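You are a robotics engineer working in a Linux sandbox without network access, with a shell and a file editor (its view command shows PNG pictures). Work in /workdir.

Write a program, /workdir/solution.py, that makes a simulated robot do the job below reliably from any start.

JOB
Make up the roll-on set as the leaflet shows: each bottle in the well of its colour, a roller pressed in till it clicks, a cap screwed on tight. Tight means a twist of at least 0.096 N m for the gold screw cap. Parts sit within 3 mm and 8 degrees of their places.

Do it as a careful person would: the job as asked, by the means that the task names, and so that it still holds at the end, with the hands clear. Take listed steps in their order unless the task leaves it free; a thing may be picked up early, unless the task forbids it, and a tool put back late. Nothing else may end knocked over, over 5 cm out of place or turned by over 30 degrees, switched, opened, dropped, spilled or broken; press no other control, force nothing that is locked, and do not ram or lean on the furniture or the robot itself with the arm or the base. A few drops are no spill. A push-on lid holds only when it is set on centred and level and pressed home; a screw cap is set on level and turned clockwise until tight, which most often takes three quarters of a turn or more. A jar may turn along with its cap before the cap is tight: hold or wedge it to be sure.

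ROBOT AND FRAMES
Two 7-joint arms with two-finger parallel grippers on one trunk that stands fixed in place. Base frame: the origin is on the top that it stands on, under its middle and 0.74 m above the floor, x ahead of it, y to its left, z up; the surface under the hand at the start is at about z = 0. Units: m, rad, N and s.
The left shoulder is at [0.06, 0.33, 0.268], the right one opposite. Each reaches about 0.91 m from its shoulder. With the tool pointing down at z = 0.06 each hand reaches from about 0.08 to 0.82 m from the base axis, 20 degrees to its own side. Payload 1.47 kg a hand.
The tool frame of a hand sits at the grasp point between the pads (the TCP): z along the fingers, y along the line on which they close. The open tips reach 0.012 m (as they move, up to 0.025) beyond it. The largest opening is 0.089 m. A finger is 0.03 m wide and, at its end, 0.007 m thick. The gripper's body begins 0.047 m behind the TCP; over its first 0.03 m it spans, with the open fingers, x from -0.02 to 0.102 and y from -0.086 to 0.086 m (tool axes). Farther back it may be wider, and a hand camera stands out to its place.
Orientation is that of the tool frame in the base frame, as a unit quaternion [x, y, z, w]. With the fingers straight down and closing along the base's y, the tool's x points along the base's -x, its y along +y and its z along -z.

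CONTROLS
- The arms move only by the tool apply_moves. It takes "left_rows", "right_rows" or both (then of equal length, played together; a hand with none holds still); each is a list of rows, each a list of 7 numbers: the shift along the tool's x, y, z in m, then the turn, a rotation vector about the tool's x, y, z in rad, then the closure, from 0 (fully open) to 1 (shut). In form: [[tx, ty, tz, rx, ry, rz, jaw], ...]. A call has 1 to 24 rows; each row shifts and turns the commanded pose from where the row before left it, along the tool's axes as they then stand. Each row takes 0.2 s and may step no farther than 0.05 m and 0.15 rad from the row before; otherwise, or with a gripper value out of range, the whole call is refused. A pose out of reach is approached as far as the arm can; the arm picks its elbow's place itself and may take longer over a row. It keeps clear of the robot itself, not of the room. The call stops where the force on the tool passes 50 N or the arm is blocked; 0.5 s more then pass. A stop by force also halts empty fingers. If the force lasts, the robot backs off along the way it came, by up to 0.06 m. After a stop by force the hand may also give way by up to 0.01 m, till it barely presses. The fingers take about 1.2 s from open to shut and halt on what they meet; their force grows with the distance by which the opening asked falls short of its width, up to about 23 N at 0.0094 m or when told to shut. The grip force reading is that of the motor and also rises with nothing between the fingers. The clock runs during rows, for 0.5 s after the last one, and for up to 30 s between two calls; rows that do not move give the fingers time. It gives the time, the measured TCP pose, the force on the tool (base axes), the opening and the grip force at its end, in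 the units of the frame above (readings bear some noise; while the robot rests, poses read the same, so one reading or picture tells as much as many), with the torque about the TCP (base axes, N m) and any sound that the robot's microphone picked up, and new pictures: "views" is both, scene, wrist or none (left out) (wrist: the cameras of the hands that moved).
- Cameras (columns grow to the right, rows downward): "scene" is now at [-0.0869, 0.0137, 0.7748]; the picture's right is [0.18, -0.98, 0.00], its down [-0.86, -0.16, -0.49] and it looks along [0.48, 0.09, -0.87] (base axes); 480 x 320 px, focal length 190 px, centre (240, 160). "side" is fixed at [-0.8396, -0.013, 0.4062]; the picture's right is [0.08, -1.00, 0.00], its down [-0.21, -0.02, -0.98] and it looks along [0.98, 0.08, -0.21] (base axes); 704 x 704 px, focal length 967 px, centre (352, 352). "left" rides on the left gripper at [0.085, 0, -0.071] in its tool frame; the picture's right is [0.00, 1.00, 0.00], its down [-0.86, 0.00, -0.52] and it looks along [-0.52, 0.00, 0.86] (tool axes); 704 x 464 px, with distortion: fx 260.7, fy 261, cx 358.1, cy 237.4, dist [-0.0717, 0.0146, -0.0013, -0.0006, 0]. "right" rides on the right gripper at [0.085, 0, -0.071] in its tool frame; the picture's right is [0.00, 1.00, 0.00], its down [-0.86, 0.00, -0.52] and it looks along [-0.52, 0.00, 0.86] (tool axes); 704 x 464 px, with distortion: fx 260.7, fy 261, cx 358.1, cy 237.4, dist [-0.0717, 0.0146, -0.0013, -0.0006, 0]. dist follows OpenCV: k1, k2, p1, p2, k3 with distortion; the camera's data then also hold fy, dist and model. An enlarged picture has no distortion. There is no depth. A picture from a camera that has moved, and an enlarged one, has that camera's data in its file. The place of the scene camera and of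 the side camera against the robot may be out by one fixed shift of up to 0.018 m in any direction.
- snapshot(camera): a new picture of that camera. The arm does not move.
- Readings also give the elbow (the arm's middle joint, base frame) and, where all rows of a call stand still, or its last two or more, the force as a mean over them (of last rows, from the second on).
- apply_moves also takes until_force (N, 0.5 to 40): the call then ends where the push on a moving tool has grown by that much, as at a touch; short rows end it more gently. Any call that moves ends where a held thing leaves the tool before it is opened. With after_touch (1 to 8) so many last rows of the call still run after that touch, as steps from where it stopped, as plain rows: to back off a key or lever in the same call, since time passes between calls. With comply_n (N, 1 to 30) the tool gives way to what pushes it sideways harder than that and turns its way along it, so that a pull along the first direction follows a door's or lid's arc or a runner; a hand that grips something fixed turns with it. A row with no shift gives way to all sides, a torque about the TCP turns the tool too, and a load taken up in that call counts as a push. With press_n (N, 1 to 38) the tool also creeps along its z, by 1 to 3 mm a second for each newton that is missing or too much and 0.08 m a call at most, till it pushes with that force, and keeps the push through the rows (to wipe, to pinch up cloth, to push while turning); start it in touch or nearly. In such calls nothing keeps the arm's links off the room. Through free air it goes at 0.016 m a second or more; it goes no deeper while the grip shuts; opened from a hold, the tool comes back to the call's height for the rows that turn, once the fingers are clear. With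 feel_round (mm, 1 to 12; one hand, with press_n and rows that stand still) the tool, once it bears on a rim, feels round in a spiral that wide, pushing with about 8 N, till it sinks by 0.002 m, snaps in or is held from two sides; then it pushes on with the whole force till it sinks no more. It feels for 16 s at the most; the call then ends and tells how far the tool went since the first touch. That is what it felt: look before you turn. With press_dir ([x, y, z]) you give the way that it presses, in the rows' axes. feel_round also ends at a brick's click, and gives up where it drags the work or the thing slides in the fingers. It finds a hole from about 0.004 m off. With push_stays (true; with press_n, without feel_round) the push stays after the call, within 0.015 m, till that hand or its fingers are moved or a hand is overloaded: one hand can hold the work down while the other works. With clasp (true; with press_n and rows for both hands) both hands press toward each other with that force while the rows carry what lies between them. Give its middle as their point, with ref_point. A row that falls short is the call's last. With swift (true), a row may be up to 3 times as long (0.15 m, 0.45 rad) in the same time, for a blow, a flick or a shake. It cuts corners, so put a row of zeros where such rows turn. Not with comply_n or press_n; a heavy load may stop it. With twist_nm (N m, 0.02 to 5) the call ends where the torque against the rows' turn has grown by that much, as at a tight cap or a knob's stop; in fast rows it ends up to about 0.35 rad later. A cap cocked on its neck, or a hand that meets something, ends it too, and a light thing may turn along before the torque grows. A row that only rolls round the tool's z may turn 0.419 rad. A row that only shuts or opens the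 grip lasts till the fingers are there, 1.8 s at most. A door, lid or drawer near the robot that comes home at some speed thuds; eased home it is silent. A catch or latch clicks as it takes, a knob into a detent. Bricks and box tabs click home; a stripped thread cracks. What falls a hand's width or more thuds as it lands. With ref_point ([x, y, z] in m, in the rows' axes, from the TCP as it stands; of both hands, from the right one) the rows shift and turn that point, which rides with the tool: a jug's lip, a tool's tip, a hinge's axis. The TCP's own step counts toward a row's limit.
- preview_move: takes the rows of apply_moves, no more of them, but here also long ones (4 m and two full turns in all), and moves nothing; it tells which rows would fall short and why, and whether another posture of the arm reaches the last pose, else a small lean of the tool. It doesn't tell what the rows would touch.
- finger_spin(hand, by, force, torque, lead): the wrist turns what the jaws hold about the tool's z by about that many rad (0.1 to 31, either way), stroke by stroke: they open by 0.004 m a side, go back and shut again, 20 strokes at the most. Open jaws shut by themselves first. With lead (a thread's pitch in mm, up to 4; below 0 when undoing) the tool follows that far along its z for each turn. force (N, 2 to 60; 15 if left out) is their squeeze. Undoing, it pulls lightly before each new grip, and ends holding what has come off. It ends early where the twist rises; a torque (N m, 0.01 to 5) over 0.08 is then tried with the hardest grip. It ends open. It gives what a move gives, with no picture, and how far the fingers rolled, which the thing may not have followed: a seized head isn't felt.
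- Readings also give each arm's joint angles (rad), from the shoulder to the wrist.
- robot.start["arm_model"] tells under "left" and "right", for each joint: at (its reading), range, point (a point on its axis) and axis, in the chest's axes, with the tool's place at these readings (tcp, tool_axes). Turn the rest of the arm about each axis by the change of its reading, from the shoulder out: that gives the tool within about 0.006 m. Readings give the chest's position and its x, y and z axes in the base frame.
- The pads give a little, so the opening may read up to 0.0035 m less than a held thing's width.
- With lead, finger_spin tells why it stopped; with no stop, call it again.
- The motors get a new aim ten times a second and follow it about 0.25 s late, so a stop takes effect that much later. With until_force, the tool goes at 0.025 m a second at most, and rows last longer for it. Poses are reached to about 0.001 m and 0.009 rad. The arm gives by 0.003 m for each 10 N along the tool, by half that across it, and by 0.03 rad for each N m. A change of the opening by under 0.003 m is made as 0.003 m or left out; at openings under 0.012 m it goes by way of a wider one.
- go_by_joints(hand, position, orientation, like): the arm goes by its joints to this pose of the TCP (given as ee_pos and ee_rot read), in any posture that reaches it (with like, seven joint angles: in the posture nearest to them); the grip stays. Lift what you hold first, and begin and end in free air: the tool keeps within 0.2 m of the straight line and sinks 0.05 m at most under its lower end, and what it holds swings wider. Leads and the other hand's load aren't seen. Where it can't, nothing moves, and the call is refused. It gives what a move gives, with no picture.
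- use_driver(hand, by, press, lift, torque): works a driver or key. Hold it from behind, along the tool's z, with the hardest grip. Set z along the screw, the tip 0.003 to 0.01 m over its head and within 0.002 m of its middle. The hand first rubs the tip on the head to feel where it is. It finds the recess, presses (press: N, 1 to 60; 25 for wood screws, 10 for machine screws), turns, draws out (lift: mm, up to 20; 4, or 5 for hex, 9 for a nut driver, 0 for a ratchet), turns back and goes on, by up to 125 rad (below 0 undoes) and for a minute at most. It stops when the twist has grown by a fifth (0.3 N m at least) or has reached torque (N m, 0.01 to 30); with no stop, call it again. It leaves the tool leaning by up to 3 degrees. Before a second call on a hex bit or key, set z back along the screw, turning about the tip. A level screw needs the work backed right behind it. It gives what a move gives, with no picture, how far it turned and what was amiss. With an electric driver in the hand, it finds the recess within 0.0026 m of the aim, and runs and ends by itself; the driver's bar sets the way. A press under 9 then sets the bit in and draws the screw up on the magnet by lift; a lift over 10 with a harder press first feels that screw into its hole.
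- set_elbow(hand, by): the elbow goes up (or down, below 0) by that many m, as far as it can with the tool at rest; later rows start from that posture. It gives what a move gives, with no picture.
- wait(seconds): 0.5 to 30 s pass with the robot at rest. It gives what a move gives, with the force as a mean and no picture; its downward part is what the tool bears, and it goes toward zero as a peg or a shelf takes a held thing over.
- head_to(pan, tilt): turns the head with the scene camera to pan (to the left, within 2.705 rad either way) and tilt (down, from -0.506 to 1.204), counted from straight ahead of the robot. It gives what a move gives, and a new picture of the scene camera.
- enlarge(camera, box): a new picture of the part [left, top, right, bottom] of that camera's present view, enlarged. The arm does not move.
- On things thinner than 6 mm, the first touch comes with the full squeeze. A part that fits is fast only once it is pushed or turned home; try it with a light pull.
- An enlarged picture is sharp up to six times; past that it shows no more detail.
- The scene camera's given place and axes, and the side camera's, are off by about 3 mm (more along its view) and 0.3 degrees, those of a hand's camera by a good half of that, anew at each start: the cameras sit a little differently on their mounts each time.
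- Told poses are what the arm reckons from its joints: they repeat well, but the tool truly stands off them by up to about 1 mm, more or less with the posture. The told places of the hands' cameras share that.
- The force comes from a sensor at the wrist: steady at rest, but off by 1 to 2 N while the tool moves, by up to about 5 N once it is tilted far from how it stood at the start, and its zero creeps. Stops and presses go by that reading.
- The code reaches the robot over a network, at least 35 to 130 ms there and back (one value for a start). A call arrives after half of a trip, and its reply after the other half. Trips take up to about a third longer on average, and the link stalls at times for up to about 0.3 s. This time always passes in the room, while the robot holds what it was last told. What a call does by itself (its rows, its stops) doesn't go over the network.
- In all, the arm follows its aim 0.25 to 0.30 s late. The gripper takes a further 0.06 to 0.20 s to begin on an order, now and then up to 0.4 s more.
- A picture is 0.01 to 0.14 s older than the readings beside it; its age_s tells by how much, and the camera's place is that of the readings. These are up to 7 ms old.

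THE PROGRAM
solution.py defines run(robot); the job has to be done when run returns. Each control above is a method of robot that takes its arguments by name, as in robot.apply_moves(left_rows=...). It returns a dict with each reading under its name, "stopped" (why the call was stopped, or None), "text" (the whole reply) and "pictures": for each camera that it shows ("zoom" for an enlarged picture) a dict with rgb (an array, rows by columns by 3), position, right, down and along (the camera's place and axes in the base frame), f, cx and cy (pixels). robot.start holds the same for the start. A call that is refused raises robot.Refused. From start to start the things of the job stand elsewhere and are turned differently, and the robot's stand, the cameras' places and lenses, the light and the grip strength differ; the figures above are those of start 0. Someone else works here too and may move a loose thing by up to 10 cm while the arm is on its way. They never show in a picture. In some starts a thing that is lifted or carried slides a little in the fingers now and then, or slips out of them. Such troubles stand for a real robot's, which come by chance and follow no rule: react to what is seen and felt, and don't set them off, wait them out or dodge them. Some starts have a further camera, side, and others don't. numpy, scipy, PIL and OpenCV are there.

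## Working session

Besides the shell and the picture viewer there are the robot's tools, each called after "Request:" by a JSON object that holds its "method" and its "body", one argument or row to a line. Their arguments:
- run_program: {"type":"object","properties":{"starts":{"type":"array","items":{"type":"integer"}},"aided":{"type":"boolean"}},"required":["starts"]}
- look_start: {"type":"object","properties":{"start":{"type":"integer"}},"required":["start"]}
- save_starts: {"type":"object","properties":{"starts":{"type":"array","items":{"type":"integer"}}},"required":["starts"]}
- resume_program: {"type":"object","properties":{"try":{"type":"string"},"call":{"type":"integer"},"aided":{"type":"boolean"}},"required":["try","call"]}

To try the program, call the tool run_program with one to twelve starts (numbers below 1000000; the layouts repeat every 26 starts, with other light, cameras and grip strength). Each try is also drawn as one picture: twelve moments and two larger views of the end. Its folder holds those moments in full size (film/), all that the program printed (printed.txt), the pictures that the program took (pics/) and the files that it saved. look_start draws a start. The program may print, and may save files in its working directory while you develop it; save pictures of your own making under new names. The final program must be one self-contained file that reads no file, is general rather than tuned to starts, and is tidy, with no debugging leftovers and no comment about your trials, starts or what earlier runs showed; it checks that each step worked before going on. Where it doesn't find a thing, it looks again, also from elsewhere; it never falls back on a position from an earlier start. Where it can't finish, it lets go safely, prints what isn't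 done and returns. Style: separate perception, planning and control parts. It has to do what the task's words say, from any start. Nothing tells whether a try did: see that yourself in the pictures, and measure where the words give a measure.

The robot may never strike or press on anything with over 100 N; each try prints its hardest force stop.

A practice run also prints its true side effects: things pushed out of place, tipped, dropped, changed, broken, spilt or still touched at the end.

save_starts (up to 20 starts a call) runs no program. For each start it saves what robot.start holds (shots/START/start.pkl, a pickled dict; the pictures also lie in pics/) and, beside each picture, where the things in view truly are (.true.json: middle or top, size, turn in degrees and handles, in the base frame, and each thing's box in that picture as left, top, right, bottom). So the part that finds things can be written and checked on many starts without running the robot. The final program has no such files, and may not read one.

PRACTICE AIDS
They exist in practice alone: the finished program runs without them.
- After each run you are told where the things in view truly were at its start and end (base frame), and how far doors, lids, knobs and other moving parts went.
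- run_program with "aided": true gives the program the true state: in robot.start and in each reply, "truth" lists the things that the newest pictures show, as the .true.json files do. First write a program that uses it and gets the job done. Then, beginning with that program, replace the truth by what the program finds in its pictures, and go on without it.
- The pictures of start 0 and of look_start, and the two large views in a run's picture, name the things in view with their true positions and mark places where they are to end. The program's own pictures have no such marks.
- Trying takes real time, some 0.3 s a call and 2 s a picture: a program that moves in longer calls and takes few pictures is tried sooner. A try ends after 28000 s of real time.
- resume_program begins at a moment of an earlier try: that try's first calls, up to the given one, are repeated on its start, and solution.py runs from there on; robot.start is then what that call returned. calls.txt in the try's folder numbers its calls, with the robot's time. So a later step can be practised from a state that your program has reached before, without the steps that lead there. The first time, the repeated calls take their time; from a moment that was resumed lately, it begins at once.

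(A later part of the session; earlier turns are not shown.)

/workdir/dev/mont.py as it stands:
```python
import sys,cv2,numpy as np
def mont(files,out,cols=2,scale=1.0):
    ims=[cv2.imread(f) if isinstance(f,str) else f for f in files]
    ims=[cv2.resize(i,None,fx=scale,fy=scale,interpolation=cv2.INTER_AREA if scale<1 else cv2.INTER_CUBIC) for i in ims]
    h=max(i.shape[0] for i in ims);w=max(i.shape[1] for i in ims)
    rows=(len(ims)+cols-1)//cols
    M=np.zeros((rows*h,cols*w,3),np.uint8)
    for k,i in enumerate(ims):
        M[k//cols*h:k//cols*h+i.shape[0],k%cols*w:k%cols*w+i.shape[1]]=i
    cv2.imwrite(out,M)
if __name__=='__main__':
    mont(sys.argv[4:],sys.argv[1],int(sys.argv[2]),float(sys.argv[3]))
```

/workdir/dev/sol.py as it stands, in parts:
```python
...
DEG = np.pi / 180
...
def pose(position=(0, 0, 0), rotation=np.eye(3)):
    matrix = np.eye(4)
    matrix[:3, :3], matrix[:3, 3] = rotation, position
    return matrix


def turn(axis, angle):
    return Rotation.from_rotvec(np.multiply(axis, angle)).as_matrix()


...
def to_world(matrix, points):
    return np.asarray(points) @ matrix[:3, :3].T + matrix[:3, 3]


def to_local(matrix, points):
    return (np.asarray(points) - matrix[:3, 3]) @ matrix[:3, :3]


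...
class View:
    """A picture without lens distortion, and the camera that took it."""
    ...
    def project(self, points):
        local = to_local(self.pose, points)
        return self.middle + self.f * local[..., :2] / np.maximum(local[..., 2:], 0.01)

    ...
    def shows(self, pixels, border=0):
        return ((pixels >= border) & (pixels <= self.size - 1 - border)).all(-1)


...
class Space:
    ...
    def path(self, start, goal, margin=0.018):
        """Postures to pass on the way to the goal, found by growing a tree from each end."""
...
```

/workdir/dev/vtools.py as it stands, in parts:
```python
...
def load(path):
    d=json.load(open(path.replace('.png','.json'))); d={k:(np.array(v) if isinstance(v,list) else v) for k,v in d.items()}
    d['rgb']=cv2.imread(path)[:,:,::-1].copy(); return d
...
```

Request:
{"method": "run_program", "body": {
  "starts": [14,15,16,17,18,19,20,21,22,23,24,25],
  "aided": true
}}

```text
start 14: the program ran to its end; ended at 14 s after 34 calls; force stops 0; side effects: none; picture: runs/011_start14/film.png
truly, at the start (base frame, m): purple roll-on bottle middle [0.496, 0.16, 0.033], turned -130.0 degrees; blue roll-on bottle middle [0.544, 0.261, 0.042], turned -148.0 degrees; green roll-on bottle middle [0.198, -0.069, 0.042], turned -94.0 degrees; red roll-on bottle middle [0.391, 0.019, 0.024], turned 49.0 degrees; roller ball insert middle [0.48, 0.262, 0.017], turned 1.0 degrees; roller ball insert middle [0.377, 0.262, 0.017], turned -44.0 degrees; roller ball insert middle [0.259, -0.081, 0.009], turned -160.0 degrees; roller ball insert middle [0.109, -0.086, 0.017], turned -77.0 degrees; gold screw cap middle [0.535, 0.32, 0.022], turned 73.0 degrees; gold screw cap middle [0.632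, 0.343, 0.022], turned 152.0 degrees; gold screw cap middle [0.101, 0.133, 0.013], turned 159.0 degrees; gold screw cap middle [0.159, -0.245, 0.013], turned -95.0 degrees; roll-on set leaflet middle [0.471, -0.068, 0.133], turned -130.0 degrees; marble oil stand middle [0.339, 0.134, 0.024], turned -135.0 degrees; roll-on board middle [0.339, 0.134, 0.011], turned -135.0 degrees
truly, at the end (base frame, m): purple roll-on bottle middle [0.496, 0.16, 0.033], turned -130.0 degrees; blue roll-on bottle middle [0.544, 0.261, 0.042], turned -148.0 degrees; green roll-on bottle middle [0.198, -0.069, 0.042], turned -94.0 degrees; red roll-on bottle middle [0.391, 0.019, 0.024], turned 49.0 degrees; roller ball insert middle [0.48, 0.262, 0.017], turned 1.0 degrees; roller ball insert middle [0.377, 0.262, 0.017], turned -44.0 degrees; roller ball insert middle [0.259, -0.081, 0.009], turned -160.0 degrees; roller ball insert middle [0.109, -0.086, 0.017], turned -77.0 degrees; gold screw cap middle [0.535, 0.32, 0.022], turned 73.0 degrees; gold screw cap middle [0.632, 0.343, 0.022], turned 152.0 degrees; gold screw cap middle [0.101, 0.133, 0.013], turned 159.0 degrees; gold screw cap middle [0.159, -0.245, 0.013], turned -95.0 degrees; roll-on set leaflet middle [0.471, -0.068, 0.133], turned -130.0 degrees; marble oil stand middle [0.339, 0.134, 0.024], turned -135.0 degrees; roll-on board middle [0.339, 0.134, 0.011], turned -135.0 degrees

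start 15: the program ran to its end; ended at 14 s after 36 calls; force stops 0; side effects: none; picture: runs/011_start15/film.png
truly, at the start (base frame, m): purple roll-on bottle middle [0.414, -0.02, 0.03], turned -55.0 degrees; blue roll-on bottle middle [0.393, 0.308, 0.014], turned -36.0 degrees; green roll-on bottle middle [0.131, 0.011, 0.014], turned -4.0 degrees; red roll-on bottle middle [0.292, -0.137, 0.033], turned 45.0 degrees; roller ball insert middle [0.523, 0.169, 0.018], turned 101.0 degrees; roller ball insert middle [0.612, 0.24, 0.018], turned 106.0 degrees; roller ball insert middle [0.341, -0.064, 0.008], turned -44.0 degrees; roller ball insert middle [0.196, 0.044, 0.008], turned 63.0 degrees; gold screw cap middle [0.57, 0.198, 0.022], turned -135.0 degrees; gold screw cap middle [0.54, 0.387, 0.013], turned 148.0 degrees; gold screw cap middle [0.129, -0.143, 0.022], turned -19.0 degrees; gold screw cap middle [0.055, -0.201, 0.016], turned -134.0 degrees; roll-on set leaflet middle [0.518, -0.071, 0.133], turned -138.0 degrees; marble oil stand middle [0.339, 0.064, 0.024], turned -135.0 degrees; roll-on board middle [0.339, 0.064, 0.011], turned -135.0 degrees
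truly, at the end (base frame, m): purple roll-on bottle middle [0.414, -0.02, 0.03], turned -55.0 degrees; blue roll-on bottle middle [0.393, 0.308, 0.014], turned -36.0 degrees; green roll-on bottle middle [0.131, 0.011, 0.014], turned -4.0 degrees; red roll-on bottle middle [0.292, -0.137, 0.033], turned 45.0 degrees; roller ball insert middle [0.523, 0.169, 0.018], turned 101.0 degrees; roller ball insert middle [0.612, 0.24, 0.018], turned 106.0 degrees; roller ball insert middle [0.341, -0.064, 0.008], turned -44.0 degrees; roller ball insert middle [0.196, 0.044, 0.008], turned 63.0 degrees; gold screw cap middle [0.57, 0.198, 0.022], turned -135.0 degrees; gold screw cap middle [0.54, 0.387, 0.013], turned 148.0 degrees; gold screw cap middle [0.129, -0.143, 0.022], turned -19.0 degrees; gold screw cap middle [0.055, -0.201, 0.016], turned -134.0 degrees; roll-on set leaflet middle [0.518, -0.071, 0.133], turned -138.0 degrees; marble oil stand middle [0.339, 0.064, 0.024], turned -135.0 degrees; roll-on board middle [0.339, 0.064, 0.011], turned -135.0 degrees

start 16: the program ran to its end; ended at 19 s after 39 calls; force stops 0; side effects: none; picture: runs/011_start16/film.png
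truly, at the start (base frame, m): purple roll-on bottle middle [0.432, 0.062, 0.014], turned 5.0 degrees; blue roll-on bottle middle [0.33, 0.292, 0.014], turned -127.0 degrees; green roll-on bottle middle [0.148, -0.065, 0.042], turned 175.0 degrees; red roll-on bottle middle [0.344, -0.024, 0.014], turned -163.0 degrees; roller ball insert middle [0.51, 0.166, 0.008], turned -72.0 degrees; roller ball insert middle [0.268, 0.191, 0.008], turned 172.0 degrees; roller ball insert middle [0.235, -0.047, 0.017], turned -26.0 degrees; roller ball insert middle [0.205, -0.074, 0.017], turned -72.0 degrees; gold screw cap middle [0.591, 0.313, 0.022], turned -163.0 degrees; gold screw cap middle [0.68, 0.43, 0.013], turned -147.0 degrees; gold screw cap middle [0.151, 0.076, 0.017], turned -154.0 degrees; gold screw cap middle [0.057, 0.018, 0.013], turned 12.0 degrees; marble oil stand middle [0.339, 0.134, 0.024], turned -135.0 degrees; roll-on board middle [0.339, 0.134, 0.011], turned -135.0 degrees; roll-on set leaflet middle [0.47, -0.078, 0.133], turned -133.0 degrees
truly, at the end (base frame, m): purple roll-on bottle middle [0.432, 0.062, 0.014], turned 5.0 degrees; blue roll-on bottle middle [0.33, 0.292, 0.014], turned -127.0 degrees; green roll-on bottle middle [0.148, -0.065, 0.042], turned 175.0 degrees; red roll-on bottle middle [0.344, -0.024, 0.014], turned -163.0 degrees; roller ball insert middle [0.51, 0.166, 0.008], turned -72.0 degrees; roller ball insert middle [0.268, 0.191, 0.008], turned 172.0 degrees; roller ball insert middle [0.235, -0.047, 0.017], turned -26.0 degrees; roller ball insert middle [0.205, -0.074, 0.017], turned -72.0 degrees; gold screw cap middle [0.591, 0.313, 0.022], turned -163.0 degrees; gold screw cap middle [0.68, 0.43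, 0.013], turned -147.0 degrees; gold screw cap middle [0.151, 0.076, 0.017], turned -154.0 degrees; gold screw cap middle [0.057, 0.018, 0.013], turned 12.0 degrees; roll-on set leaflet middle [0.47, -0.078, 0.133], turned -133.0 degrees; marble oil stand middle [0.339, 0.134, 0.024], turned -135.0 degrees; roll-on board middle [0.339, 0.134, 0.011], turned -135.0 degrees

start 17: the program ran to its end; ended at 16 s after 37 calls; force stops 0; side effects: none; picture: runs/011_start17/film.png
truly, at the start (base frame, m): purple roll-on bottle middle [0.497, 0.278, 0.042], turned 133.0 degrees; blue roll-on bottle middle [0.671, 0.389, 0.014], turned -27.0 degrees; green roll-on bottle middle [0.108, -0.197, 0.014], turned 58.0 degrees; red roll-on bottle middle [0.233, -0.028, 0.042], turned -143.0 degrees; roller ball insert middle [0.457, 0.239, 0.017], turned -104.0 degrees; roller ball insert middle [0.519, 0.402, 0.018], turned 169.0 degrees; roller ball insert middle [0.317, -0.024, 0.008], turned -47.0 degrees; roller ball insert middle [0.127, 0.064, 0.009], turned 61.0 degrees; gold screw cap middle [0.279, 0.202, 0.017], turned -174.0 degrees; gold screw cap middle [0.319, 0.247, 0.013], turned 132.0 degrees; gold screw cap middle [0.092, -0.105, 0.022], turned -45.0 degrees; gold screw cap middle [0.092, -0.047, 0.022], turned -118.0 degrees; roll-on set leaflet middle [0.55, -0.012, 0.133], turned -141.0 degrees; marble oil stand middle [0.339, 0.134, 0.024], turned -135.0 degrees; roll-on board middle [0.339, 0.134, 0.011], turned -135.0 degrees
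truly, at the end (base frame, m): purple roll-on bottle middle [0.497, 0.278, 0.042], turned 133.0 degrees; blue roll-on bottle middle [0.671, 0.389, 0.014], turned -27.0 degrees; green roll-on bottle middle [0.108, -0.197, 0.014], turned 58.0 degrees; red roll-on bottle middle [0.233, -0.028, 0.042], turned -143.0 degrees; roller ball insert middle [0.457, 0.239, 0.017], turned -104.0 degrees; roller ball insert middle [0.519, 0.402, 0.018], turned 169.0 degrees; roller ball insert middle [0.317, -0.024, 0.008], turned -47.0 degrees; roller ball insert middle [0.127, 0.064, 0.009], turned 61.0 degrees; gold screw cap middle [0.279, 0.202, 0.017], turned -174.0 degrees; gold screw cap middle [0.319, 0.247, 0.013], turned 132.0 degrees; gold screw cap middle [0.092, -0.105, 0.022], turned -45.0 degrees; gold screw cap middle [0.092, -0.047, 0.022], turned -118.0 degrees; roll-on set leaflet middle [0.55, -0.012, 0.133], turned -141.0 degrees; marble oil stand middle [0.339, 0.134, 0.024], turned -135.0 degrees; roll-on board middle [0.339, 0.134, 0.011], turned -135.0 degrees

start 18: the program ran to its end; ended at 17 s after 37 calls; force stops 0; side effects: none; picture: runs/011_start18/film.png
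truly, at the start (base frame, m): purple roll-on bottle middle [0.549, 0.149, 0.014], turned -118.0 degrees; blue roll-on bottle middle [0.632, 0.331, 0.042], turned 124.0 degrees; green roll-on bottle middle [0.184, -0.2, 0.014], turned 153.0 degrees; red roll-on bottle middle [0.416, 0.036, 0.014], turned -115.0 degrees; roller ball insert middle [0.425, 0.13, 0.018], turned 44.0 degrees; roller ball insert middle [0.52, 0.321, 0.018], turned -41.0 degrees; roller ball insert middle [0.22, -0.033, 0.018], turned -130.0 degrees; roller ball insert middle [0.202, 0.089, 0.018], turned -12.0 degrees; gold screw cap middle [0.517, 0.397, 0.022], turned 138.0 degrees; gold screw cap middle [0.401, 0.322, 0.017], turned 135.0 degrees; gold screw cap middle [0.113, 0.053, 0.016], turned 136.0 degrees; gold screw cap middle [0.148, -0.044, 0.022], turned -140.0 degrees; roll-on set leaflet middle [0.523, -0.042, 0.133], turned -140.0 degrees; marble oil stand middle [0.339, 0.134, 0.024], turned -135.0 degrees; roll-on board middle [0.339, 0.134, 0.011], turned -135.0 degrees
truly, at the end (base frame, m): purple roll-on bottle middle [0.549, 0.149, 0.014], turned -118.0 degrees; blue roll-on bottle middle [0.632, 0.331, 0.042], turned 124.0 degrees; green roll-on bottle middle [0.184, -0.2, 0.014], turned 153.0 degrees; red roll-on bottle middle [0.416, 0.036, 0.014], turned -115.0 degrees; roller ball insert middle [0.425, 0.13, 0.018], turned 44.0 degrees; roller ball insert middle [0.52, 0.321, 0.018], turned -41.0 degrees; roller ball insert middle [0.22, -0.033, 0.018], turned -130.0 degrees; roller ball insert middle [0.202, 0.089, 0.018], turned -12.0 degrees; gold screw cap middle [0.517, 0.397, 0.022], turned 138.0 degrees; gold screw cap middle [0.401, 0.322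, 0.017], turned 135.0 degrees; gold screw cap middle [0.113, 0.053, 0.016], turned 136.0 degrees; gold screw cap middle [0.148, -0.044, 0.022], turned -140.0 degrees; marble oil stand middle [0.339, 0.134, 0.024], turned -135.0 degrees; roll-on set leaflet middle [0.523, -0.042, 0.133], turned -140.0 degrees; roll-on board middle [0.339, 0.134, 0.011], turned -135.0 degrees

start 19: the program ran to its end; ended at 17 s after 36 calls; force stops 0; side effects: none; picture: runs/011_start19/film.png
truly, at the start (base frame, m): purple roll-on bottle middle [0.479, 0.032, 0.014], turned -161.0 degrees; blue roll-on bottle middle [0.439, 0.334, 0.014], turned 17.0 degrees; green roll-on bottle middle [0.189, -0.091, 0.042], turned -14.0 degrees; red roll-on bottle middle [0.392, -0.026, 0.033], turned 149.0 degrees; roller ball insert middle [0.547, 0.171, 0.018], turned 41.0 degrees; roller ball insert middle [0.366, 0.183, 0.018], turned -54.0 degrees; roller ball insert middle [0.216, -0.051, 0.018], turned 140.0 degrees; roller ball insert middle [0.135, -0.063, 0.018], turned -169.0 degrees; gold screw cap middle [0.653, 0.275, 0.022], turned -32.0 degrees; gold screw cap middle [0.575, 0.217, 0.022], turned 111.0 degrees; gold screw cap middle [0.228, -0.15, 0.022], turned -110.0 degrees; gold screw cap middle [0.149, 0.081, 0.013], turned -55.0 degrees; roll-on set leaflet middle [0.589, -0.062, 0.133], turned -134.0 degrees; marble oil stand middle [0.375, 0.099, 0.024], turned -135.0 degrees; roll-on board middle [0.375, 0.099, 0.011], turned -135.0 degrees
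truly, at the end (base frame, m): purple roll-on bottle middle [0.479, 0.032, 0.014], turned -161.0 degrees; blue roll-on bottle middle [0.439, 0.334, 0.014], turned 17.0 degrees; green roll-on bottle middle [0.189, -0.091, 0.042], turned -14.0 degrees; red roll-on bottle middle [0.392, -0.026, 0.033], turned 149.0 degrees; roller ball insert middle [0.547, 0.171, 0.018], turned 41.0 degrees; roller ball insert middle [0.366, 0.183, 0.018], turned -54.0 degrees; roller ball insert middle [0.216, -0.051, 0.018], turned 140.0 degrees; roller ball insert middle [0.135, -0.063, 0.018], turned -169.0 degrees; gold screw cap middle [0.653, 0.275, 0.022], turned -32.0 degrees; gold screw cap middle [0.575, 0.217, 0.022], turned 111.0 degrees; gold screw cap middle [0.228, -0.15, 0.022], turned -110.0 degrees; gold screw cap middle [0.149, 0.081, 0.013], turned -55.0 degrees; marble oil stand middle [0.375, 0.099, 0.024], turned -135.0 degrees; roll-on set leaflet middle [0.589, -0.062, 0.133], turned -134.0 degrees; roll-on board middle [0.375, 0.099, 0.011], turned -135.0 degrees

start 20: the program ran to its end; ended at 14 s after 33 calls; force stops 0; side effects: none; picture: runs/011_start20/film.png
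truly, at the start (base frame, m): purple roll-on bottle middle [0.293, -0.117, 0.033], turned 43.0 degrees; blue roll-on bottle middle [0.482, 0.262, 0.042], turned -133.0 degrees; green roll-on bottle middle [0.122, -0.187, 0.042], turned 34.0 degrees; red roll-on bottle middle [0.294, -0.167, 0.014], turned 55.0 degrees; roller ball insert middle [0.452, 0.029, 0.008], turned -9.0 degrees; roller ball insert middle [0.285, 0.152, 0.009], turned 22.0 degrees; roller ball insert middle [0.141, -0.078, 0.024], turned -135.0 degrees; roller ball insert middle [0.076, -0.027, 0.009], turned -23.0 degrees; gold screw cap middle [0.251, 0.267, 0.013], turned -37.0 degrees; gold screw cap middle [0.522, 0.391, 0.013], turned -117.0 degrees; gold screw cap middle [0.061, -0.196, 0.022], turned 8.0 degrees; gold screw cap middle [0.107, -0.253, 0.022], turned 134.0 degrees; marble oil stand middle [0.304, 0.028, 0.024], turned -135.0 degrees; roll-on set leaflet middle [0.541, -0.086, 0.133], turned -141.0 degrees; roll-on board middle [0.304, 0.028, 0.011], turned -135.0 degrees
truly, at the end (base frame, m): purple roll-on bottle middle [0.293, -0.117, 0.033], turned 43.0 degrees; blue roll-on bottle middle [0.482, 0.262, 0.042], turned -133.0 degrees; green roll-on bottle middle [0.122, -0.187, 0.042], turned 34.0 degrees; red roll-on bottle middle [0.294, -0.167, 0.014], turned 55.0 degrees; roller ball insert middle [0.452, 0.029, 0.008], turned -9.0 degrees; roller ball insert middle [0.285, 0.152, 0.009], turned 22.0 degrees; roller ball insert middle [0.141, -0.078, 0.024], turned -135.0 degrees; roller ball insert middle [0.076, -0.027, 0.009], turned -23.0 degrees; gold screw cap middle [0.251, 0.267, 0.013], turned -37.0 degrees; gold screw cap middle [0.522, 0.391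, 0.013], turned -117.0 degrees; gold screw cap middle [0.061, -0.196, 0.022], turned 8.0 degrees; gold screw cap middle [0.107, -0.253, 0.022], turned 134.0 degrees; roll-on set leaflet middle [0.541, -0.086, 0.133], turned -141.0 degrees; marble oil stand middle [0.304, 0.028, 0.024], turned -135.0 degrees; roll-on board middle [0.304, 0.028, 0.011], turned -135.0 degrees

start 21: the program ran to its end; ended at 20 s after 35 calls; force stops 0; side effects: none; picture: runs/011_start21/film.png
truly, at the start (base frame, m): purple roll-on bottle middle [0.53, 0.168, 0.014], turned -107.0 degrees; blue roll-on bottle middle [0.552, 0.29, 0.042], turned -155.0 degrees; green roll-on bottle middle [0.098, 0.076, 0.014], turned -130.0 degrees; red roll-on bottle middle [0.254, -0.026, 0.042], turned -134.0 degrees; roller ball insert middle [0.4, 0.009, 0.009], turned 152.0 degrees; roller ball insert middle [0.472, 0.401, 0.009], turned 179.0 degrees; roller ball insert middle [0.318, -0.013, 0.009], turned -104.0 degrees; roller ball insert middle [0.164, -0.135, 0.017], turned 147.0 degrees; gold screw cap middle [0.4, 0.431, 0.013], turned 140.0 degrees; gold screw cap middle [0.645, 0.362, 0.013], turned 46.0 degrees; gold screw cap middle [0.085, -0.071, 0.025], turned -135.0 degrees; gold screw cap middle [0.106, -0.106, 0.022], turned -47.0 degrees; roll-on set leaflet middle [0.472, -0.067, 0.133], turned -135.0 degrees; marble oil stand middle [0.339, 0.134, 0.024], turned -135.0 degrees; roll-on board middle [0.339, 0.134, 0.011], turned -135.0 degrees
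truly, at the end (base frame, m): purple roll-on bottle middle [0.53, 0.168, 0.014], turned -107.0 degrees; blue roll-on bottle middle [0.552, 0.29, 0.042], turned -155.0 degrees; green roll-on bottle middle [0.098, 0.076, 0.014], turned -130.0 degrees; red roll-on bottle middle [0.254, -0.026, 0.042], turned -134.0 degrees; roller ball insert middle [0.4, 0.009, 0.009], turned 152.0 degrees; roller ball insert middle [0.472, 0.401, 0.009], turned 179.0 degrees; roller ball insert middle [0.318, -0.013, 0.009], turned -104.0 degrees; roller ball insert middle [0.164, -0.135, 0.017], turned 147.0 degrees; gold screw cap middle [0.4, 0.431, 0.013], turned 140.0 degrees; gold screw cap middle [0.645, 0.362, 0.013], turned 46.0 degrees; gold screw cap middle [0.085, -0.071, 0.025], turned -135.0 degrees; gold screw cap middle [0.106, -0.106, 0.022], turned -47.0 degrees; roll-on set leaflet middle [0.472, -0.067, 0.133], turned -135.0 degrees; marble oil stand middle [0.339, 0.134, 0.024], turned -135.0 degrees; roll-on board middle [0.339, 0.134, 0.011], turned -135.0 degrees

start 22: the program ran to its end; ended at 16 s after 36 calls; force stops 0; side effects: none; picture: runs/011_start22/film.png
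truly, at the start (base frame, m): purple roll-on bottle middle [0.434, 0.069, 0.014], turned -6.0 degrees; blue roll-on bottle middle [0.286, 0.256, 0.014], turned 153.0 degrees; green roll-on bottle middle [0.189, 0.162, 0.014], turned 87.0 degrees; red roll-on bottle middle [0.281, -0.076, 0.014], turned 90.0 degrees; roller ball insert middle [0.47, 0.131, 0.008], turned 2.0 degrees; roller ball insert middle [0.543, 0.359, 0.018], turned 126.0 degrees; roller ball insert middle [0.371, 0.026, 0.009], turned 45.0 degrees; roller ball insert middle [0.248, 0.181, 0.008], turned 89.0 degrees; gold screw cap middle [0.54, 0.419, 0.022], turned -49.0 degrees; gold screw cap middle [0.693, 0.3, 0.013], turned 154.0 degrees; gold screw cap middle [0.132, 0.056, 0.017], turned 115.0 degrees; gold screw cap middle [0.151, -0.075, 0.022], turned 149.0 degrees; roll-on set leaflet middle [0.459, -0.081, 0.133], turned -138.0 degrees; marble oil stand middle [0.339, 0.134, 0.024], turned -135.0 degrees; roll-on board middle [0.339, 0.134, 0.011], turned -135.0 degrees
truly, at the end (base frame, m): purple roll-on bottle middle [0.434, 0.069, 0.014], turned -6.0 degrees; blue roll-on bottle middle [0.286, 0.256, 0.014], turned 153.0 degrees; green roll-on bottle middle [0.189, 0.162, 0.014], turned 87.0 degrees; red roll-on bottle middle [0.281, -0.076, 0.014], turned 90.0 degrees; roller ball insert middle [0.47, 0.131, 0.008], turned 2.0 degrees; roller ball insert middle [0.543, 0.359, 0.018], turned 126.0 degrees; roller ball insert middle [0.371, 0.026, 0.009], turned 45.0 degrees; roller ball insert middle [0.248, 0.181, 0.008], turned 89.0 degrees; gold screw cap middle [0.54, 0.419, 0.022], turned -49.0 degrees; gold screw cap middle [0.693, 0.3, 0.013], turned 154.0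 degrees; gold screw cap middle [0.132, 0.056, 0.017], turned 115.0 degrees; gold screw cap middle [0.151, -0.075, 0.022], turned 149.0 degrees; roll-on set leaflet middle [0.459, -0.081, 0.133], turned -138.0 degrees; marble oil stand middle [0.339, 0.134, 0.024], turned -135.0 degrees; roll-on board middle [0.339, 0.134, 0.011], turned -135.0 degrees

start 23: the program ran to its end; ended at 15 s after 32 calls; force stops 0; side effects: none; picture: runs/011_start23/film.png
truly, at the start (base frame, m): purple roll-on bottle middle [0.496, 0.211, 0.042], turned -62.0 degrees; blue roll-on bottle middle [0.322, 0.314, 0.014], turned -148.0 degrees; green roll-on bottle middle [0.198, -0.182, 0.014], turned 20.0 degrees; red roll-on bottle middle [0.394, 0.008, 0.014], turned 144.0 degrees; roller ball insert middle [0.351, -0.011, 0.008], turned 1.0 degrees; roller ball insert middle [0.563, 0.465, 0.009], turned -148.0 degrees; roller ball insert middle [0.198, -0.02, 0.018], turned 90.0 degrees; gold screw cap middle [0.649, 0.252, 0.013], turned 110.0 degrees; gold screw cap middle [0.575, 0.365, 0.022], turned -23.0 degrees; gold screw cap middle [0.194, -0.084, 0.022], turned -56.0 degrees; gold screw cap middle [0.103, -0.059, 0.022], turned -157.0 degrees; roll-on set leaflet middle [0.513, -0.069, 0.133], turned -130.0 degrees; marble oil stand middle [0.339, 0.134, 0.024], turned -135.0 degrees; roll-on board middle [0.339, 0.134, 0.011], turned -135.0 degrees
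truly, at the end (base frame, m): purple roll-on bottle middle [0.496, 0.211, 0.042], turned -62.0 degrees; blue roll-on bottle middle [0.322, 0.314, 0.014], turned -148.0 degrees; green roll-on bottle middle [0.198, -0.182, 0.014], turned 20.0 degrees; red roll-on bottle middle [0.394, 0.008, 0.014], turned 144.0 degrees; roller ball insert middle [0.351, -0.011, 0.008], turned 1.0 degrees; roller ball insert middle [0.563, 0.465, 0.009], turned -148.0 degrees; roller ball insert middle [0.198, -0.02, 0.018], turned 90.0 degrees; roller ball insert middle [0.1, 0.026, 0.008], turned 174.0 degrees; gold screw cap middle [0.649, 0.252, 0.013], turned 110.0 degrees; gold screw cap middle [0.575, 0.365, 0.022], turned -23.0 degrees; gold screw cap middle [0.194, -0.084, 0.022], turned -56.0 degrees; gold screw cap middle [0.103, -0.059, 0.022], turned -157.0 degrees; marble oil stand middle [0.339, 0.134, 0.024], turned -135.0 degrees; roll-on set leaflet middle [0.513, -0.069, 0.133], turned -130.0 degrees; roll-on board middle [0.339, 0.134, 0.011], turned -135.0 degrees
11 parts

start 24: the program ran to its end; ended at 15 s after 34 calls; force stops 0; side effects: none; picture: runs/011_start24/film.png
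truly, at the start (base frame, m): purple roll-on bottle middle [0.476, 0.189, 0.042], turned 154.0 degrees; blue roll-on bottle middle [0.425, 0.42, 0.014], turned -116.0 degrees; green roll-on bottle middle [0.049, -0.222, 0.014], turned 58.0 degrees; red roll-on bottle middle [0.396, 0.023, 0.014], turned -63.0 degrees; roller ball insert middle [0.4, 0.101, 0.018], turned 52.0 degrees; roller ball insert middle [0.543, 0.32, 0.018], turned -24.0 degrees; roller ball insert middle [0.262, -0.077, 0.008], turned -110.0 degrees; gold screw cap middle [0.624, 0.388, 0.013], turned -148.0 degrees; gold screw cap middle [0.572, 0.285, 0.022], turned 137.0 degrees; gold screw cap middle [0.084, -0.104, 0.022], turned -55.0 degrees; gold screw cap middle [0.148, -0.064, 0.022], turned -86.0 degrees; roll-on set leaflet middle [0.477, -0.08, 0.133], turned -130.0 degrees; marble oil stand middle [0.304, 0.099, 0.024], turned -135.0 degrees; roll-on board middle [0.304, 0.099, 0.011], turned -135.0 degrees
truly, at the end (base frame, m): purple roll-on bottle middle [0.476, 0.189, 0.042], turned 154.0 degrees; blue roll-on bottle middle [0.425, 0.42, 0.014], turned -116.0 degrees; green roll-on bottle middle [0.049, -0.222, 0.014], turned 58.0 degrees; red roll-on bottle middle [0.396, 0.023, 0.014], turned -63.0 degrees; roller ball insert middle [0.4, 0.101, 0.018], turned 52.0 degrees; roller ball insert middle [0.543, 0.32, 0.018], turned -24.0 degrees; roller ball insert middle [0.262, -0.077, 0.008], turned -110.0 degrees; roller ball insert middle [0.115, 0.036, 0.008], turned -168.0 degrees; gold screw cap middle [0.624, 0.388, 0.013], turned -148.0 degrees; gold screw cap middle [0.572, 0.285, 0.022], turned 137.0 degrees; gold screw cap middle [0.084, -0.104, 0.022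], turned -55.0 degrees; gold screw cap middle [0.148, -0.064, 0.022], turned -86.0 degrees; marble oil stand middle [0.304, 0.099, 0.024], turned -135.0 degrees; roll-on set leaflet middle [0.477, -0.08, 0.133], turned -130.0 degrees; roll-on board middle [0.304, 0.099, 0.011], turned -135.0 degrees
11 parts

start 25: the program ran to its end; ended at 16 s after 36 calls; force stops 0; side effects: none; picture: runs/011_start25/film.png
truly, at the start (base frame, m): purple roll-on bottle middle [0.416, 0.036, 0.014], turned 19.0 degrees; blue roll-on bottle middle [0.536, 0.462, 0.033], turned 99.0 degrees; green roll-on bottle middle [0.216, 0.113, 0.042], turned -20.0 degrees; red roll-on bottle middle [0.366, -0.01, 0.014], turned 98.0 degrees; roller ball insert middle [0.499, 0.244, 0.018], turned -120.0 degrees; roller ball insert middle [0.612, 0.39, 0.008], turned 98.0 degrees; roller ball insert middle [0.21, -0.013, 0.018], turned -115.0 degrees; roller ball insert middle [0.134, -0.161, 0.018], turned -105.0 degrees; gold screw cap middle [0.409, 0.418, 0.013], turned -48.0 degrees; gold screw cap middle [0.51, 0.319, 0.022], turned 47.0 degrees; gold screw cap middle [0.148, -0.111, 0.022], turned -120.0 degrees; gold screw cap middle [0.097, -0.125, 0.022], turned -33.0 degrees; roll-on set leaflet middle [0.516, -0.057, 0.133], turned -134.0 degrees; marble oil stand middle [0.339, 0.134, 0.024], turned -135.0 degrees; roll-on board middle [0.339, 0.134, 0.011], turned -135.0 degrees
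truly, at the end (base frame, m): purple roll-on bottle middle [0.416, 0.036, 0.014], turned 19.0 degrees; blue roll-on bottle middle [0.536, 0.462, 0.033], turned 99.0 degrees; green roll-on bottle middle [0.216, 0.113, 0.042], turned -20.0 degrees; red roll-on bottle middle [0.366, -0.01, 0.014], turned 98.0 degrees; roller ball insert middle [0.499, 0.244, 0.018], turned -120.0 degrees; roller ball insert middle [0.612, 0.39, 0.008], turned 98.0 degrees; roller ball insert middle [0.21, -0.013, 0.018], turned -115.0 degrees; roller ball insert middle [0.134, -0.161, 0.018], turned -105.0 degrees; gold screw cap middle [0.409, 0.418, 0.013], turned -48.0 degrees; gold screw cap middle [0.51, 0.319, 0.022], turned 47.0 degrees; gold screw cap middle [0.148, -0.111, 0.022], turned -120.0 degrees; gold screw cap middle [0.097, -0.125, 0.022], turned -33.0 degrees; marble oil stand middle [0.339, 0.134, 0.024], turned -135.0 degrees; roll-on set leaflet middle [0.516, -0.057, 0.133], turned -134.0 degrees; roll-on board middle [0.339, 0.134, 0.011], turned -135.0 degrees
```

```bash
cd /workdir; cat > dev/data.py <<'EOF'
import sys,glob,json,pickle; sys.path.insert(0,'/workdir/dev')
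from sol import *
from vtools import load
from mont import mont
np.set_printoptions(precision=4,suppress=True,linewidth=200)
def folder(n): return [f for f in sorted(glob.glob(f'/workdir/runs/0*_start{n}')) if f.split('/')[-1][:3] in ('009','010','011')][0]
def survey(n):
    d=folder(n); L=pickle.load(open(d+'/log.pkl','rb'))
    files=[f for f in sorted(glob.glob(d+'/pics/*.png')) if '/000_' not in f]
    assert len(files)==len(L['log']),(len(files),len(L['log']))
    return L['things'],[dict(kind=e[0],side=e[1],file=f,thing=e[3] if len(e)>3 else None) for f,e in zip(files,L['log'])]
def view(f): return View(load(f))
def true_frames(things):
    stand=[t for t in things if 'stand' in t['name']][0]; leaf=[t for t in things if 'leaflet' in t['name']][0]
    B=pose(np.array(stand['centre'])*(1,1,0),turn(Z,45*DEG))
    LR=turn(Z,(leaf['yaw']+180)*DEG); L=pose(np.array(leaf['centre'])*(1,1,0)+LR@(0,0.0965,0),LR)
    return B,L
def bgr(v): return v.rgb[:,:,::-1].copy()
EOF
cat > dev/t7.py <<'EOF'
from data import *
ims=[];caps=[]
for n in range(26):
    T,S=survey(n)
    w=[e for e in S if e['kind']=='wide']; ims.append(bgr(view(w[n%2]['file']))[60:330])
    z=[e for e in S if e['kind']=='zoom' and 'cap' in e['thing']['name']]
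    caps+= [bgr(view(e['file']))[120:340,242:462] for e in z[:8]]
mont(ims,'/workdir/dev/m1.png',4,0.55); mont(caps,'/workdir/dev/m2.png',16,0.42)
EOF
cd dev; python3 t7.py
```

```text
(no output)
```

View /workdir/dev/m1.png

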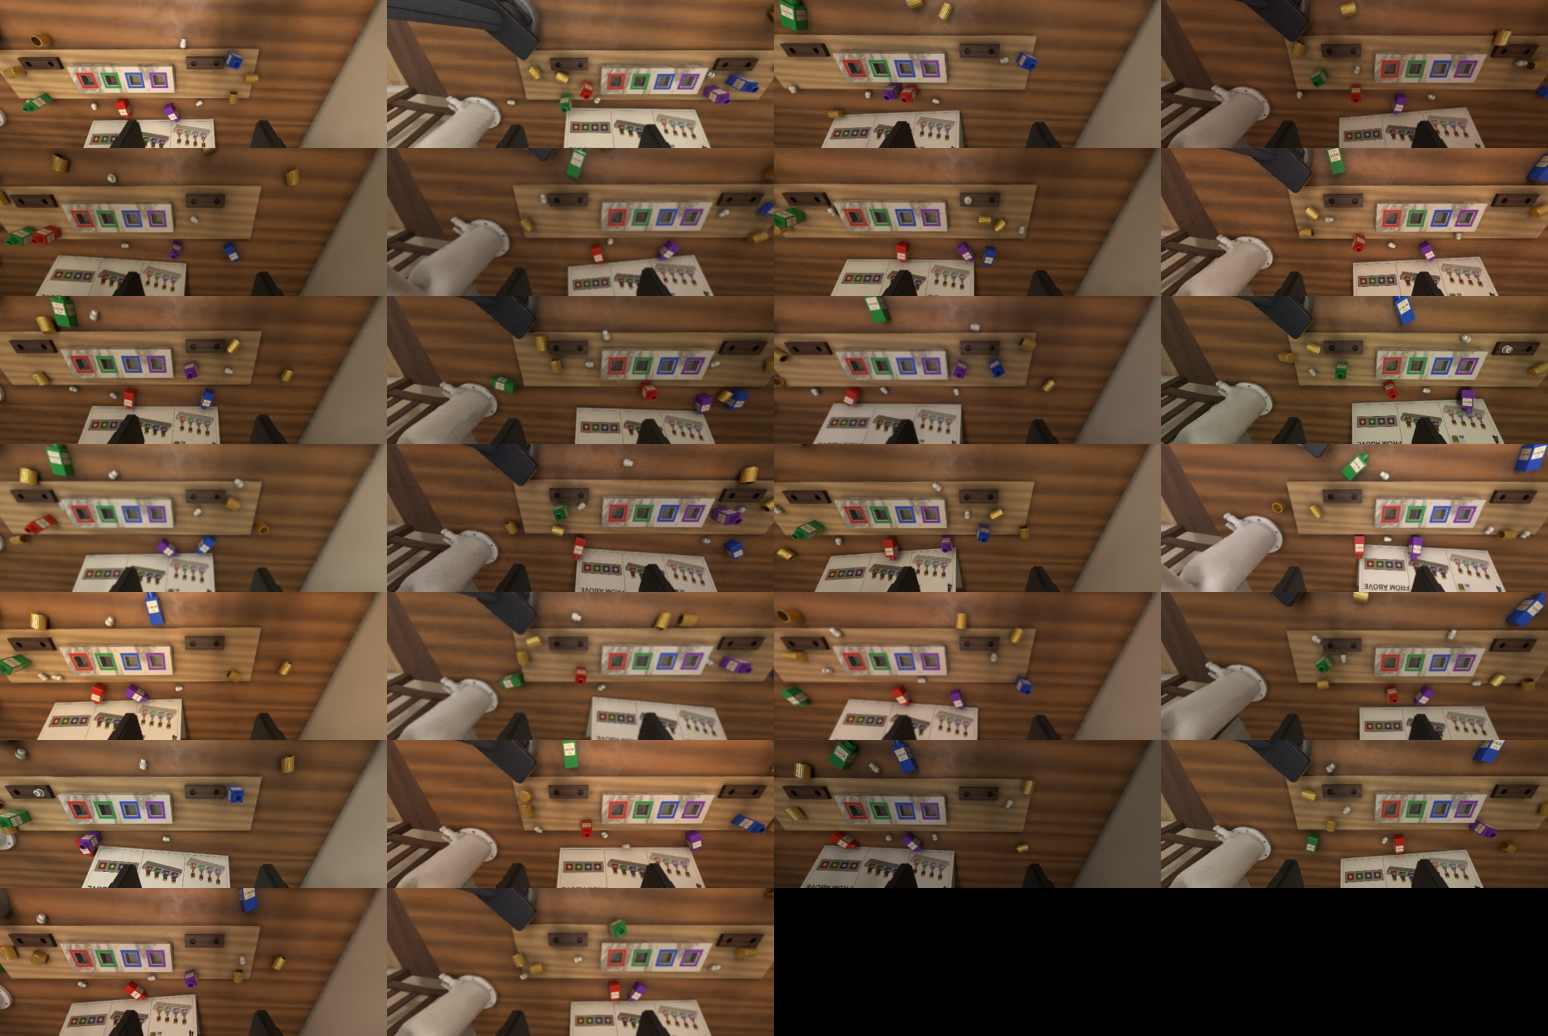

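View /workdir/dev/m2.png

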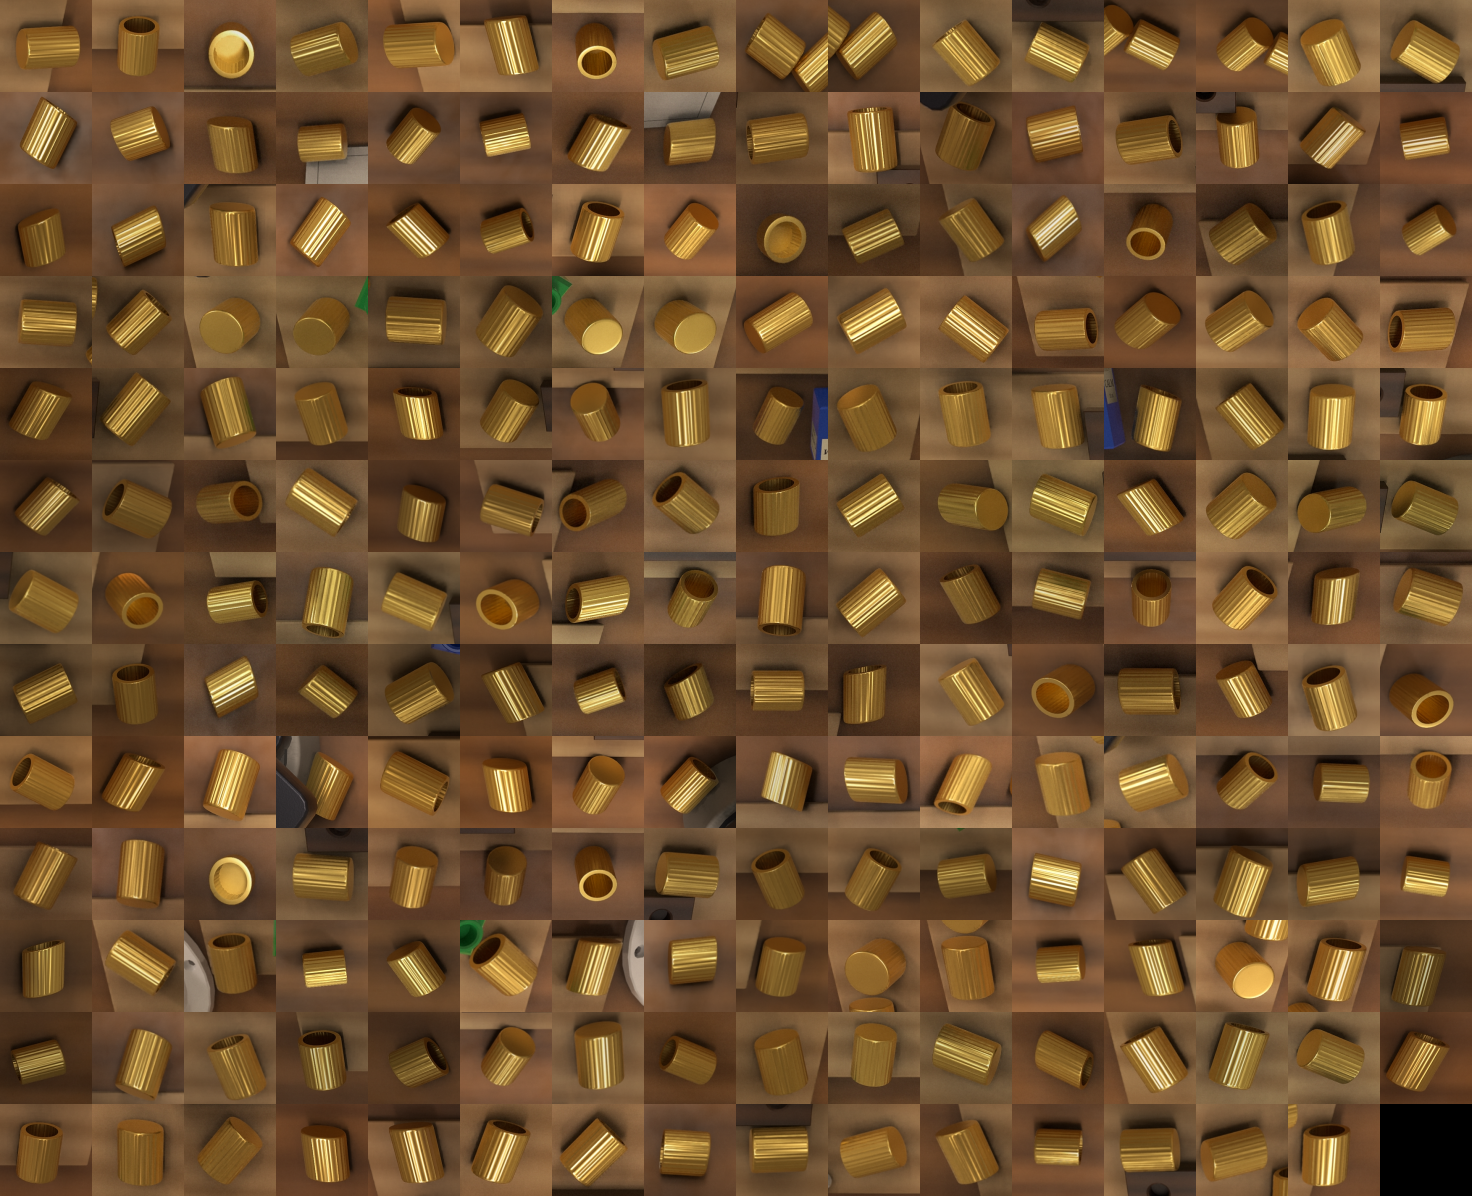

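```bash
cd /workdir/dev; cat > t8.py <<'EOF'
from data import *
def white_of(v,B):
    g=np.array([(u,w,0.039) for u in np.linspace(-0.13,0.13,60) for w in (-0.033,-0.029,0.029,0.033)])
    px=v.project(to_world(B,g)); px=px[v.shows(px)].round().astype(int)
    c=v.rgb[px[:,1],px[:,0]].astype(float); c=c[c.sum(1)>np.median(c.sum(1))]
    return np.median(c,0)
if __name__=='__main__':
  caps=[]; H=np.zeros((600,600,3)); 
  for n in range(26):
    T,S=survey(n); B,L=true_frames(T)
    W={}
    out=[]
    for e in S:
        if e['kind']=='wide':
            w=white_of(view(e['file']),B); W[e['side']]=w; out.append('%s %3d %.2f %.2f'%(e['side'][0],w[1],w[0]/w[1],w[2]/w[1]))
        if e['kind']=='zoom':
            v=view(e['file']); im=cv2.GaussianBlur(v.rgb.astype(np.float32),(0,0),1.5)/W[e['side']]*W[e['side']][1]+2
            a=np.log(im[...,0]/im[...,1]); b=np.log(im[...,1]/im[...,2])
            p=v.project(np.array(e['thing']['centre'])); yy,xx=np.mgrid[:461,:704]; r=np.hypot(xx-p[0],yy-p[1])*to_local(v.pose,e['thing']['centre'])[2]/v.f
            def add(m,ch):
                i=np.clip((a[m]+0.3)*400,0,599).astype(int); j=np.clip((b[m]+0.3)*300,0,599).astype(int); np.add.at(H[...,ch],(599-j,i),1)
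            if 'cap' in e['thing']['name']:
                add(r<0.011,2); add((r>0.023)&(r<0.03),0)
                if len(caps)<120 and n%2==0: caps.append(cv2.applyColorMap(np.clip((b-0.0*a)*200,0,255).astype(np.uint8),cv2.COLORMAP_JET)[120:340,242:462])
            if 'insert' in e['thing']['name']: add(r<0.006,1)
    print(n,' | '.join(out))
  H=np.log1p(H); H=(H/H.max((0,1))*255).astype(np.uint8)
  for k in range(0,16): cv2.line(H,(int((k*0.1)*400),595),(int(k*0.1*400),599),(255,255,255)); 
  for k in range(0,21): cv2.line(H,(0,599-k*30),(4,599-k*30),(255,255,255))
  cv2.line(H,(120,0),(120,599),(90,90,90)); cv2.line(H,(0,509),(599,509),(90,90,90))
  cv2.imwrite('m1.png',H); mont(caps,'m2.png',16,0.42)
EOF
python3 t8.py
```

```text
0 l 214 1.11 0.86 | r 187 1.10 0.87 | l 186 1.11 0.87 | r 194 1.09 0.88
1 l 159 1.11 0.86 | r 188 1.09 0.88 | l 152 1.10 0.86 | r 189 1.08 0.89
2 l 164 1.10 0.88 | r 172 1.09 0.89 | l 146 1.10 0.88 | r 173 1.09 0.89
3 l 175 1.13 0.86 | r 135 1.17 0.86 | l 170 1.13 0.87 | r 142 1.16 0.86
4 l 148 1.12 0.84 | r 185 1.14 0.85 | l 151 1.12 0.84 | r 191 1.13 0.86
5 l 155 1.10 0.88 | r 149 1.11 0.87 | l 144 1.10 0.88 | r 161 1.10 0.88
6 l 156 1.12 0.85 | r 156 1.09 0.85 | l 155 1.12 0.86 | r 167 1.08 0.86
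7 l 157 1.13 0.88 | r 177 1.14 0.86 | l 171 1.12 0.88 | r 166 1.14 0.87
8 l 160 1.12 0.86 | r 164 1.12 0.86 | l 157 1.10 0.85 | r 170 1.11 0.87
9 l 148 1.10 0.84 | r 136 1.10 0.86 | l 144 1.10 0.85 | r 158 1.09 0.87
10 l 153 1.10 0.91 | r 163 1.10 0.89 | l 162 1.10 0.91 | r 173 1.11 0.91
11 l 159 1.09 0.87 | r 171 1.06 0.85 | l 180 1.09 0.87 | r 198 1.05 0.85
12 l 182 1.07 0.88 | r 180 1.03 0.91 | l 199 1.06 0.88 | r 177 1.03 0.90
13 l 176 1.11 0.88 | r 150 1.11 0.89 | l 171 1.11 0.88 | r 147 1.10 0.91
14 l 155 1.11 0.86 | r 141 1.07 0.89 | l 134 1.10 0.86 | r 159 1.07 0.89
15 l 166 1.11 0.89 | r 198 1.09 0.91 | l 153 1.10 0.88 | r 176 1.09 0.91
16 l 205 1.16 0.80 | r 202 1.14 0.86 | l 177 1.16 0.81 | r 181 1.15 0.86
17 l 160 1.09 0.93 | r 175 1.10 0.90 | l 161 1.08 0.93 | r 176 1.09 0.90
18 l 166 1.14 0.89 | r 163 1.09 0.89 | l 150 1.14 0.89 | r 159 1.09 0.91
19 l 173 1.10 0.88 | r 158 1.09 0.88 | l 175 1.10 0.89 | r 156 1.09 0.88
20 l 190 1.06 0.89 | r 179 1.13 0.85 | l 188 1.06 0.90 | r 179 1.15 0.86
21 l 191 1.08 0.88 | r 185 1.16 0.85 | l 182 1.08 0.88 | r 200 1.15 0.85
22 l 121 1.08 0.89 | r 175 1.11 0.89 | l 129 1.08 0.90 | r 185 1.11 0.89
23 l 178 1.11 0.84 | r 157 1.08 0.88 | l 172 1.11 0.84 | r 163 1.07 0.89
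24 l 179 1.15 0.87 | r 163 1.15 0.84 | l 174 1.15 0.88 | r 160 1.16 0.86
25 l 176 1.12 0.85 | r 174 1.12 0.86 | l 166 1.11 0.86 | r 176 1.12 0.88
```

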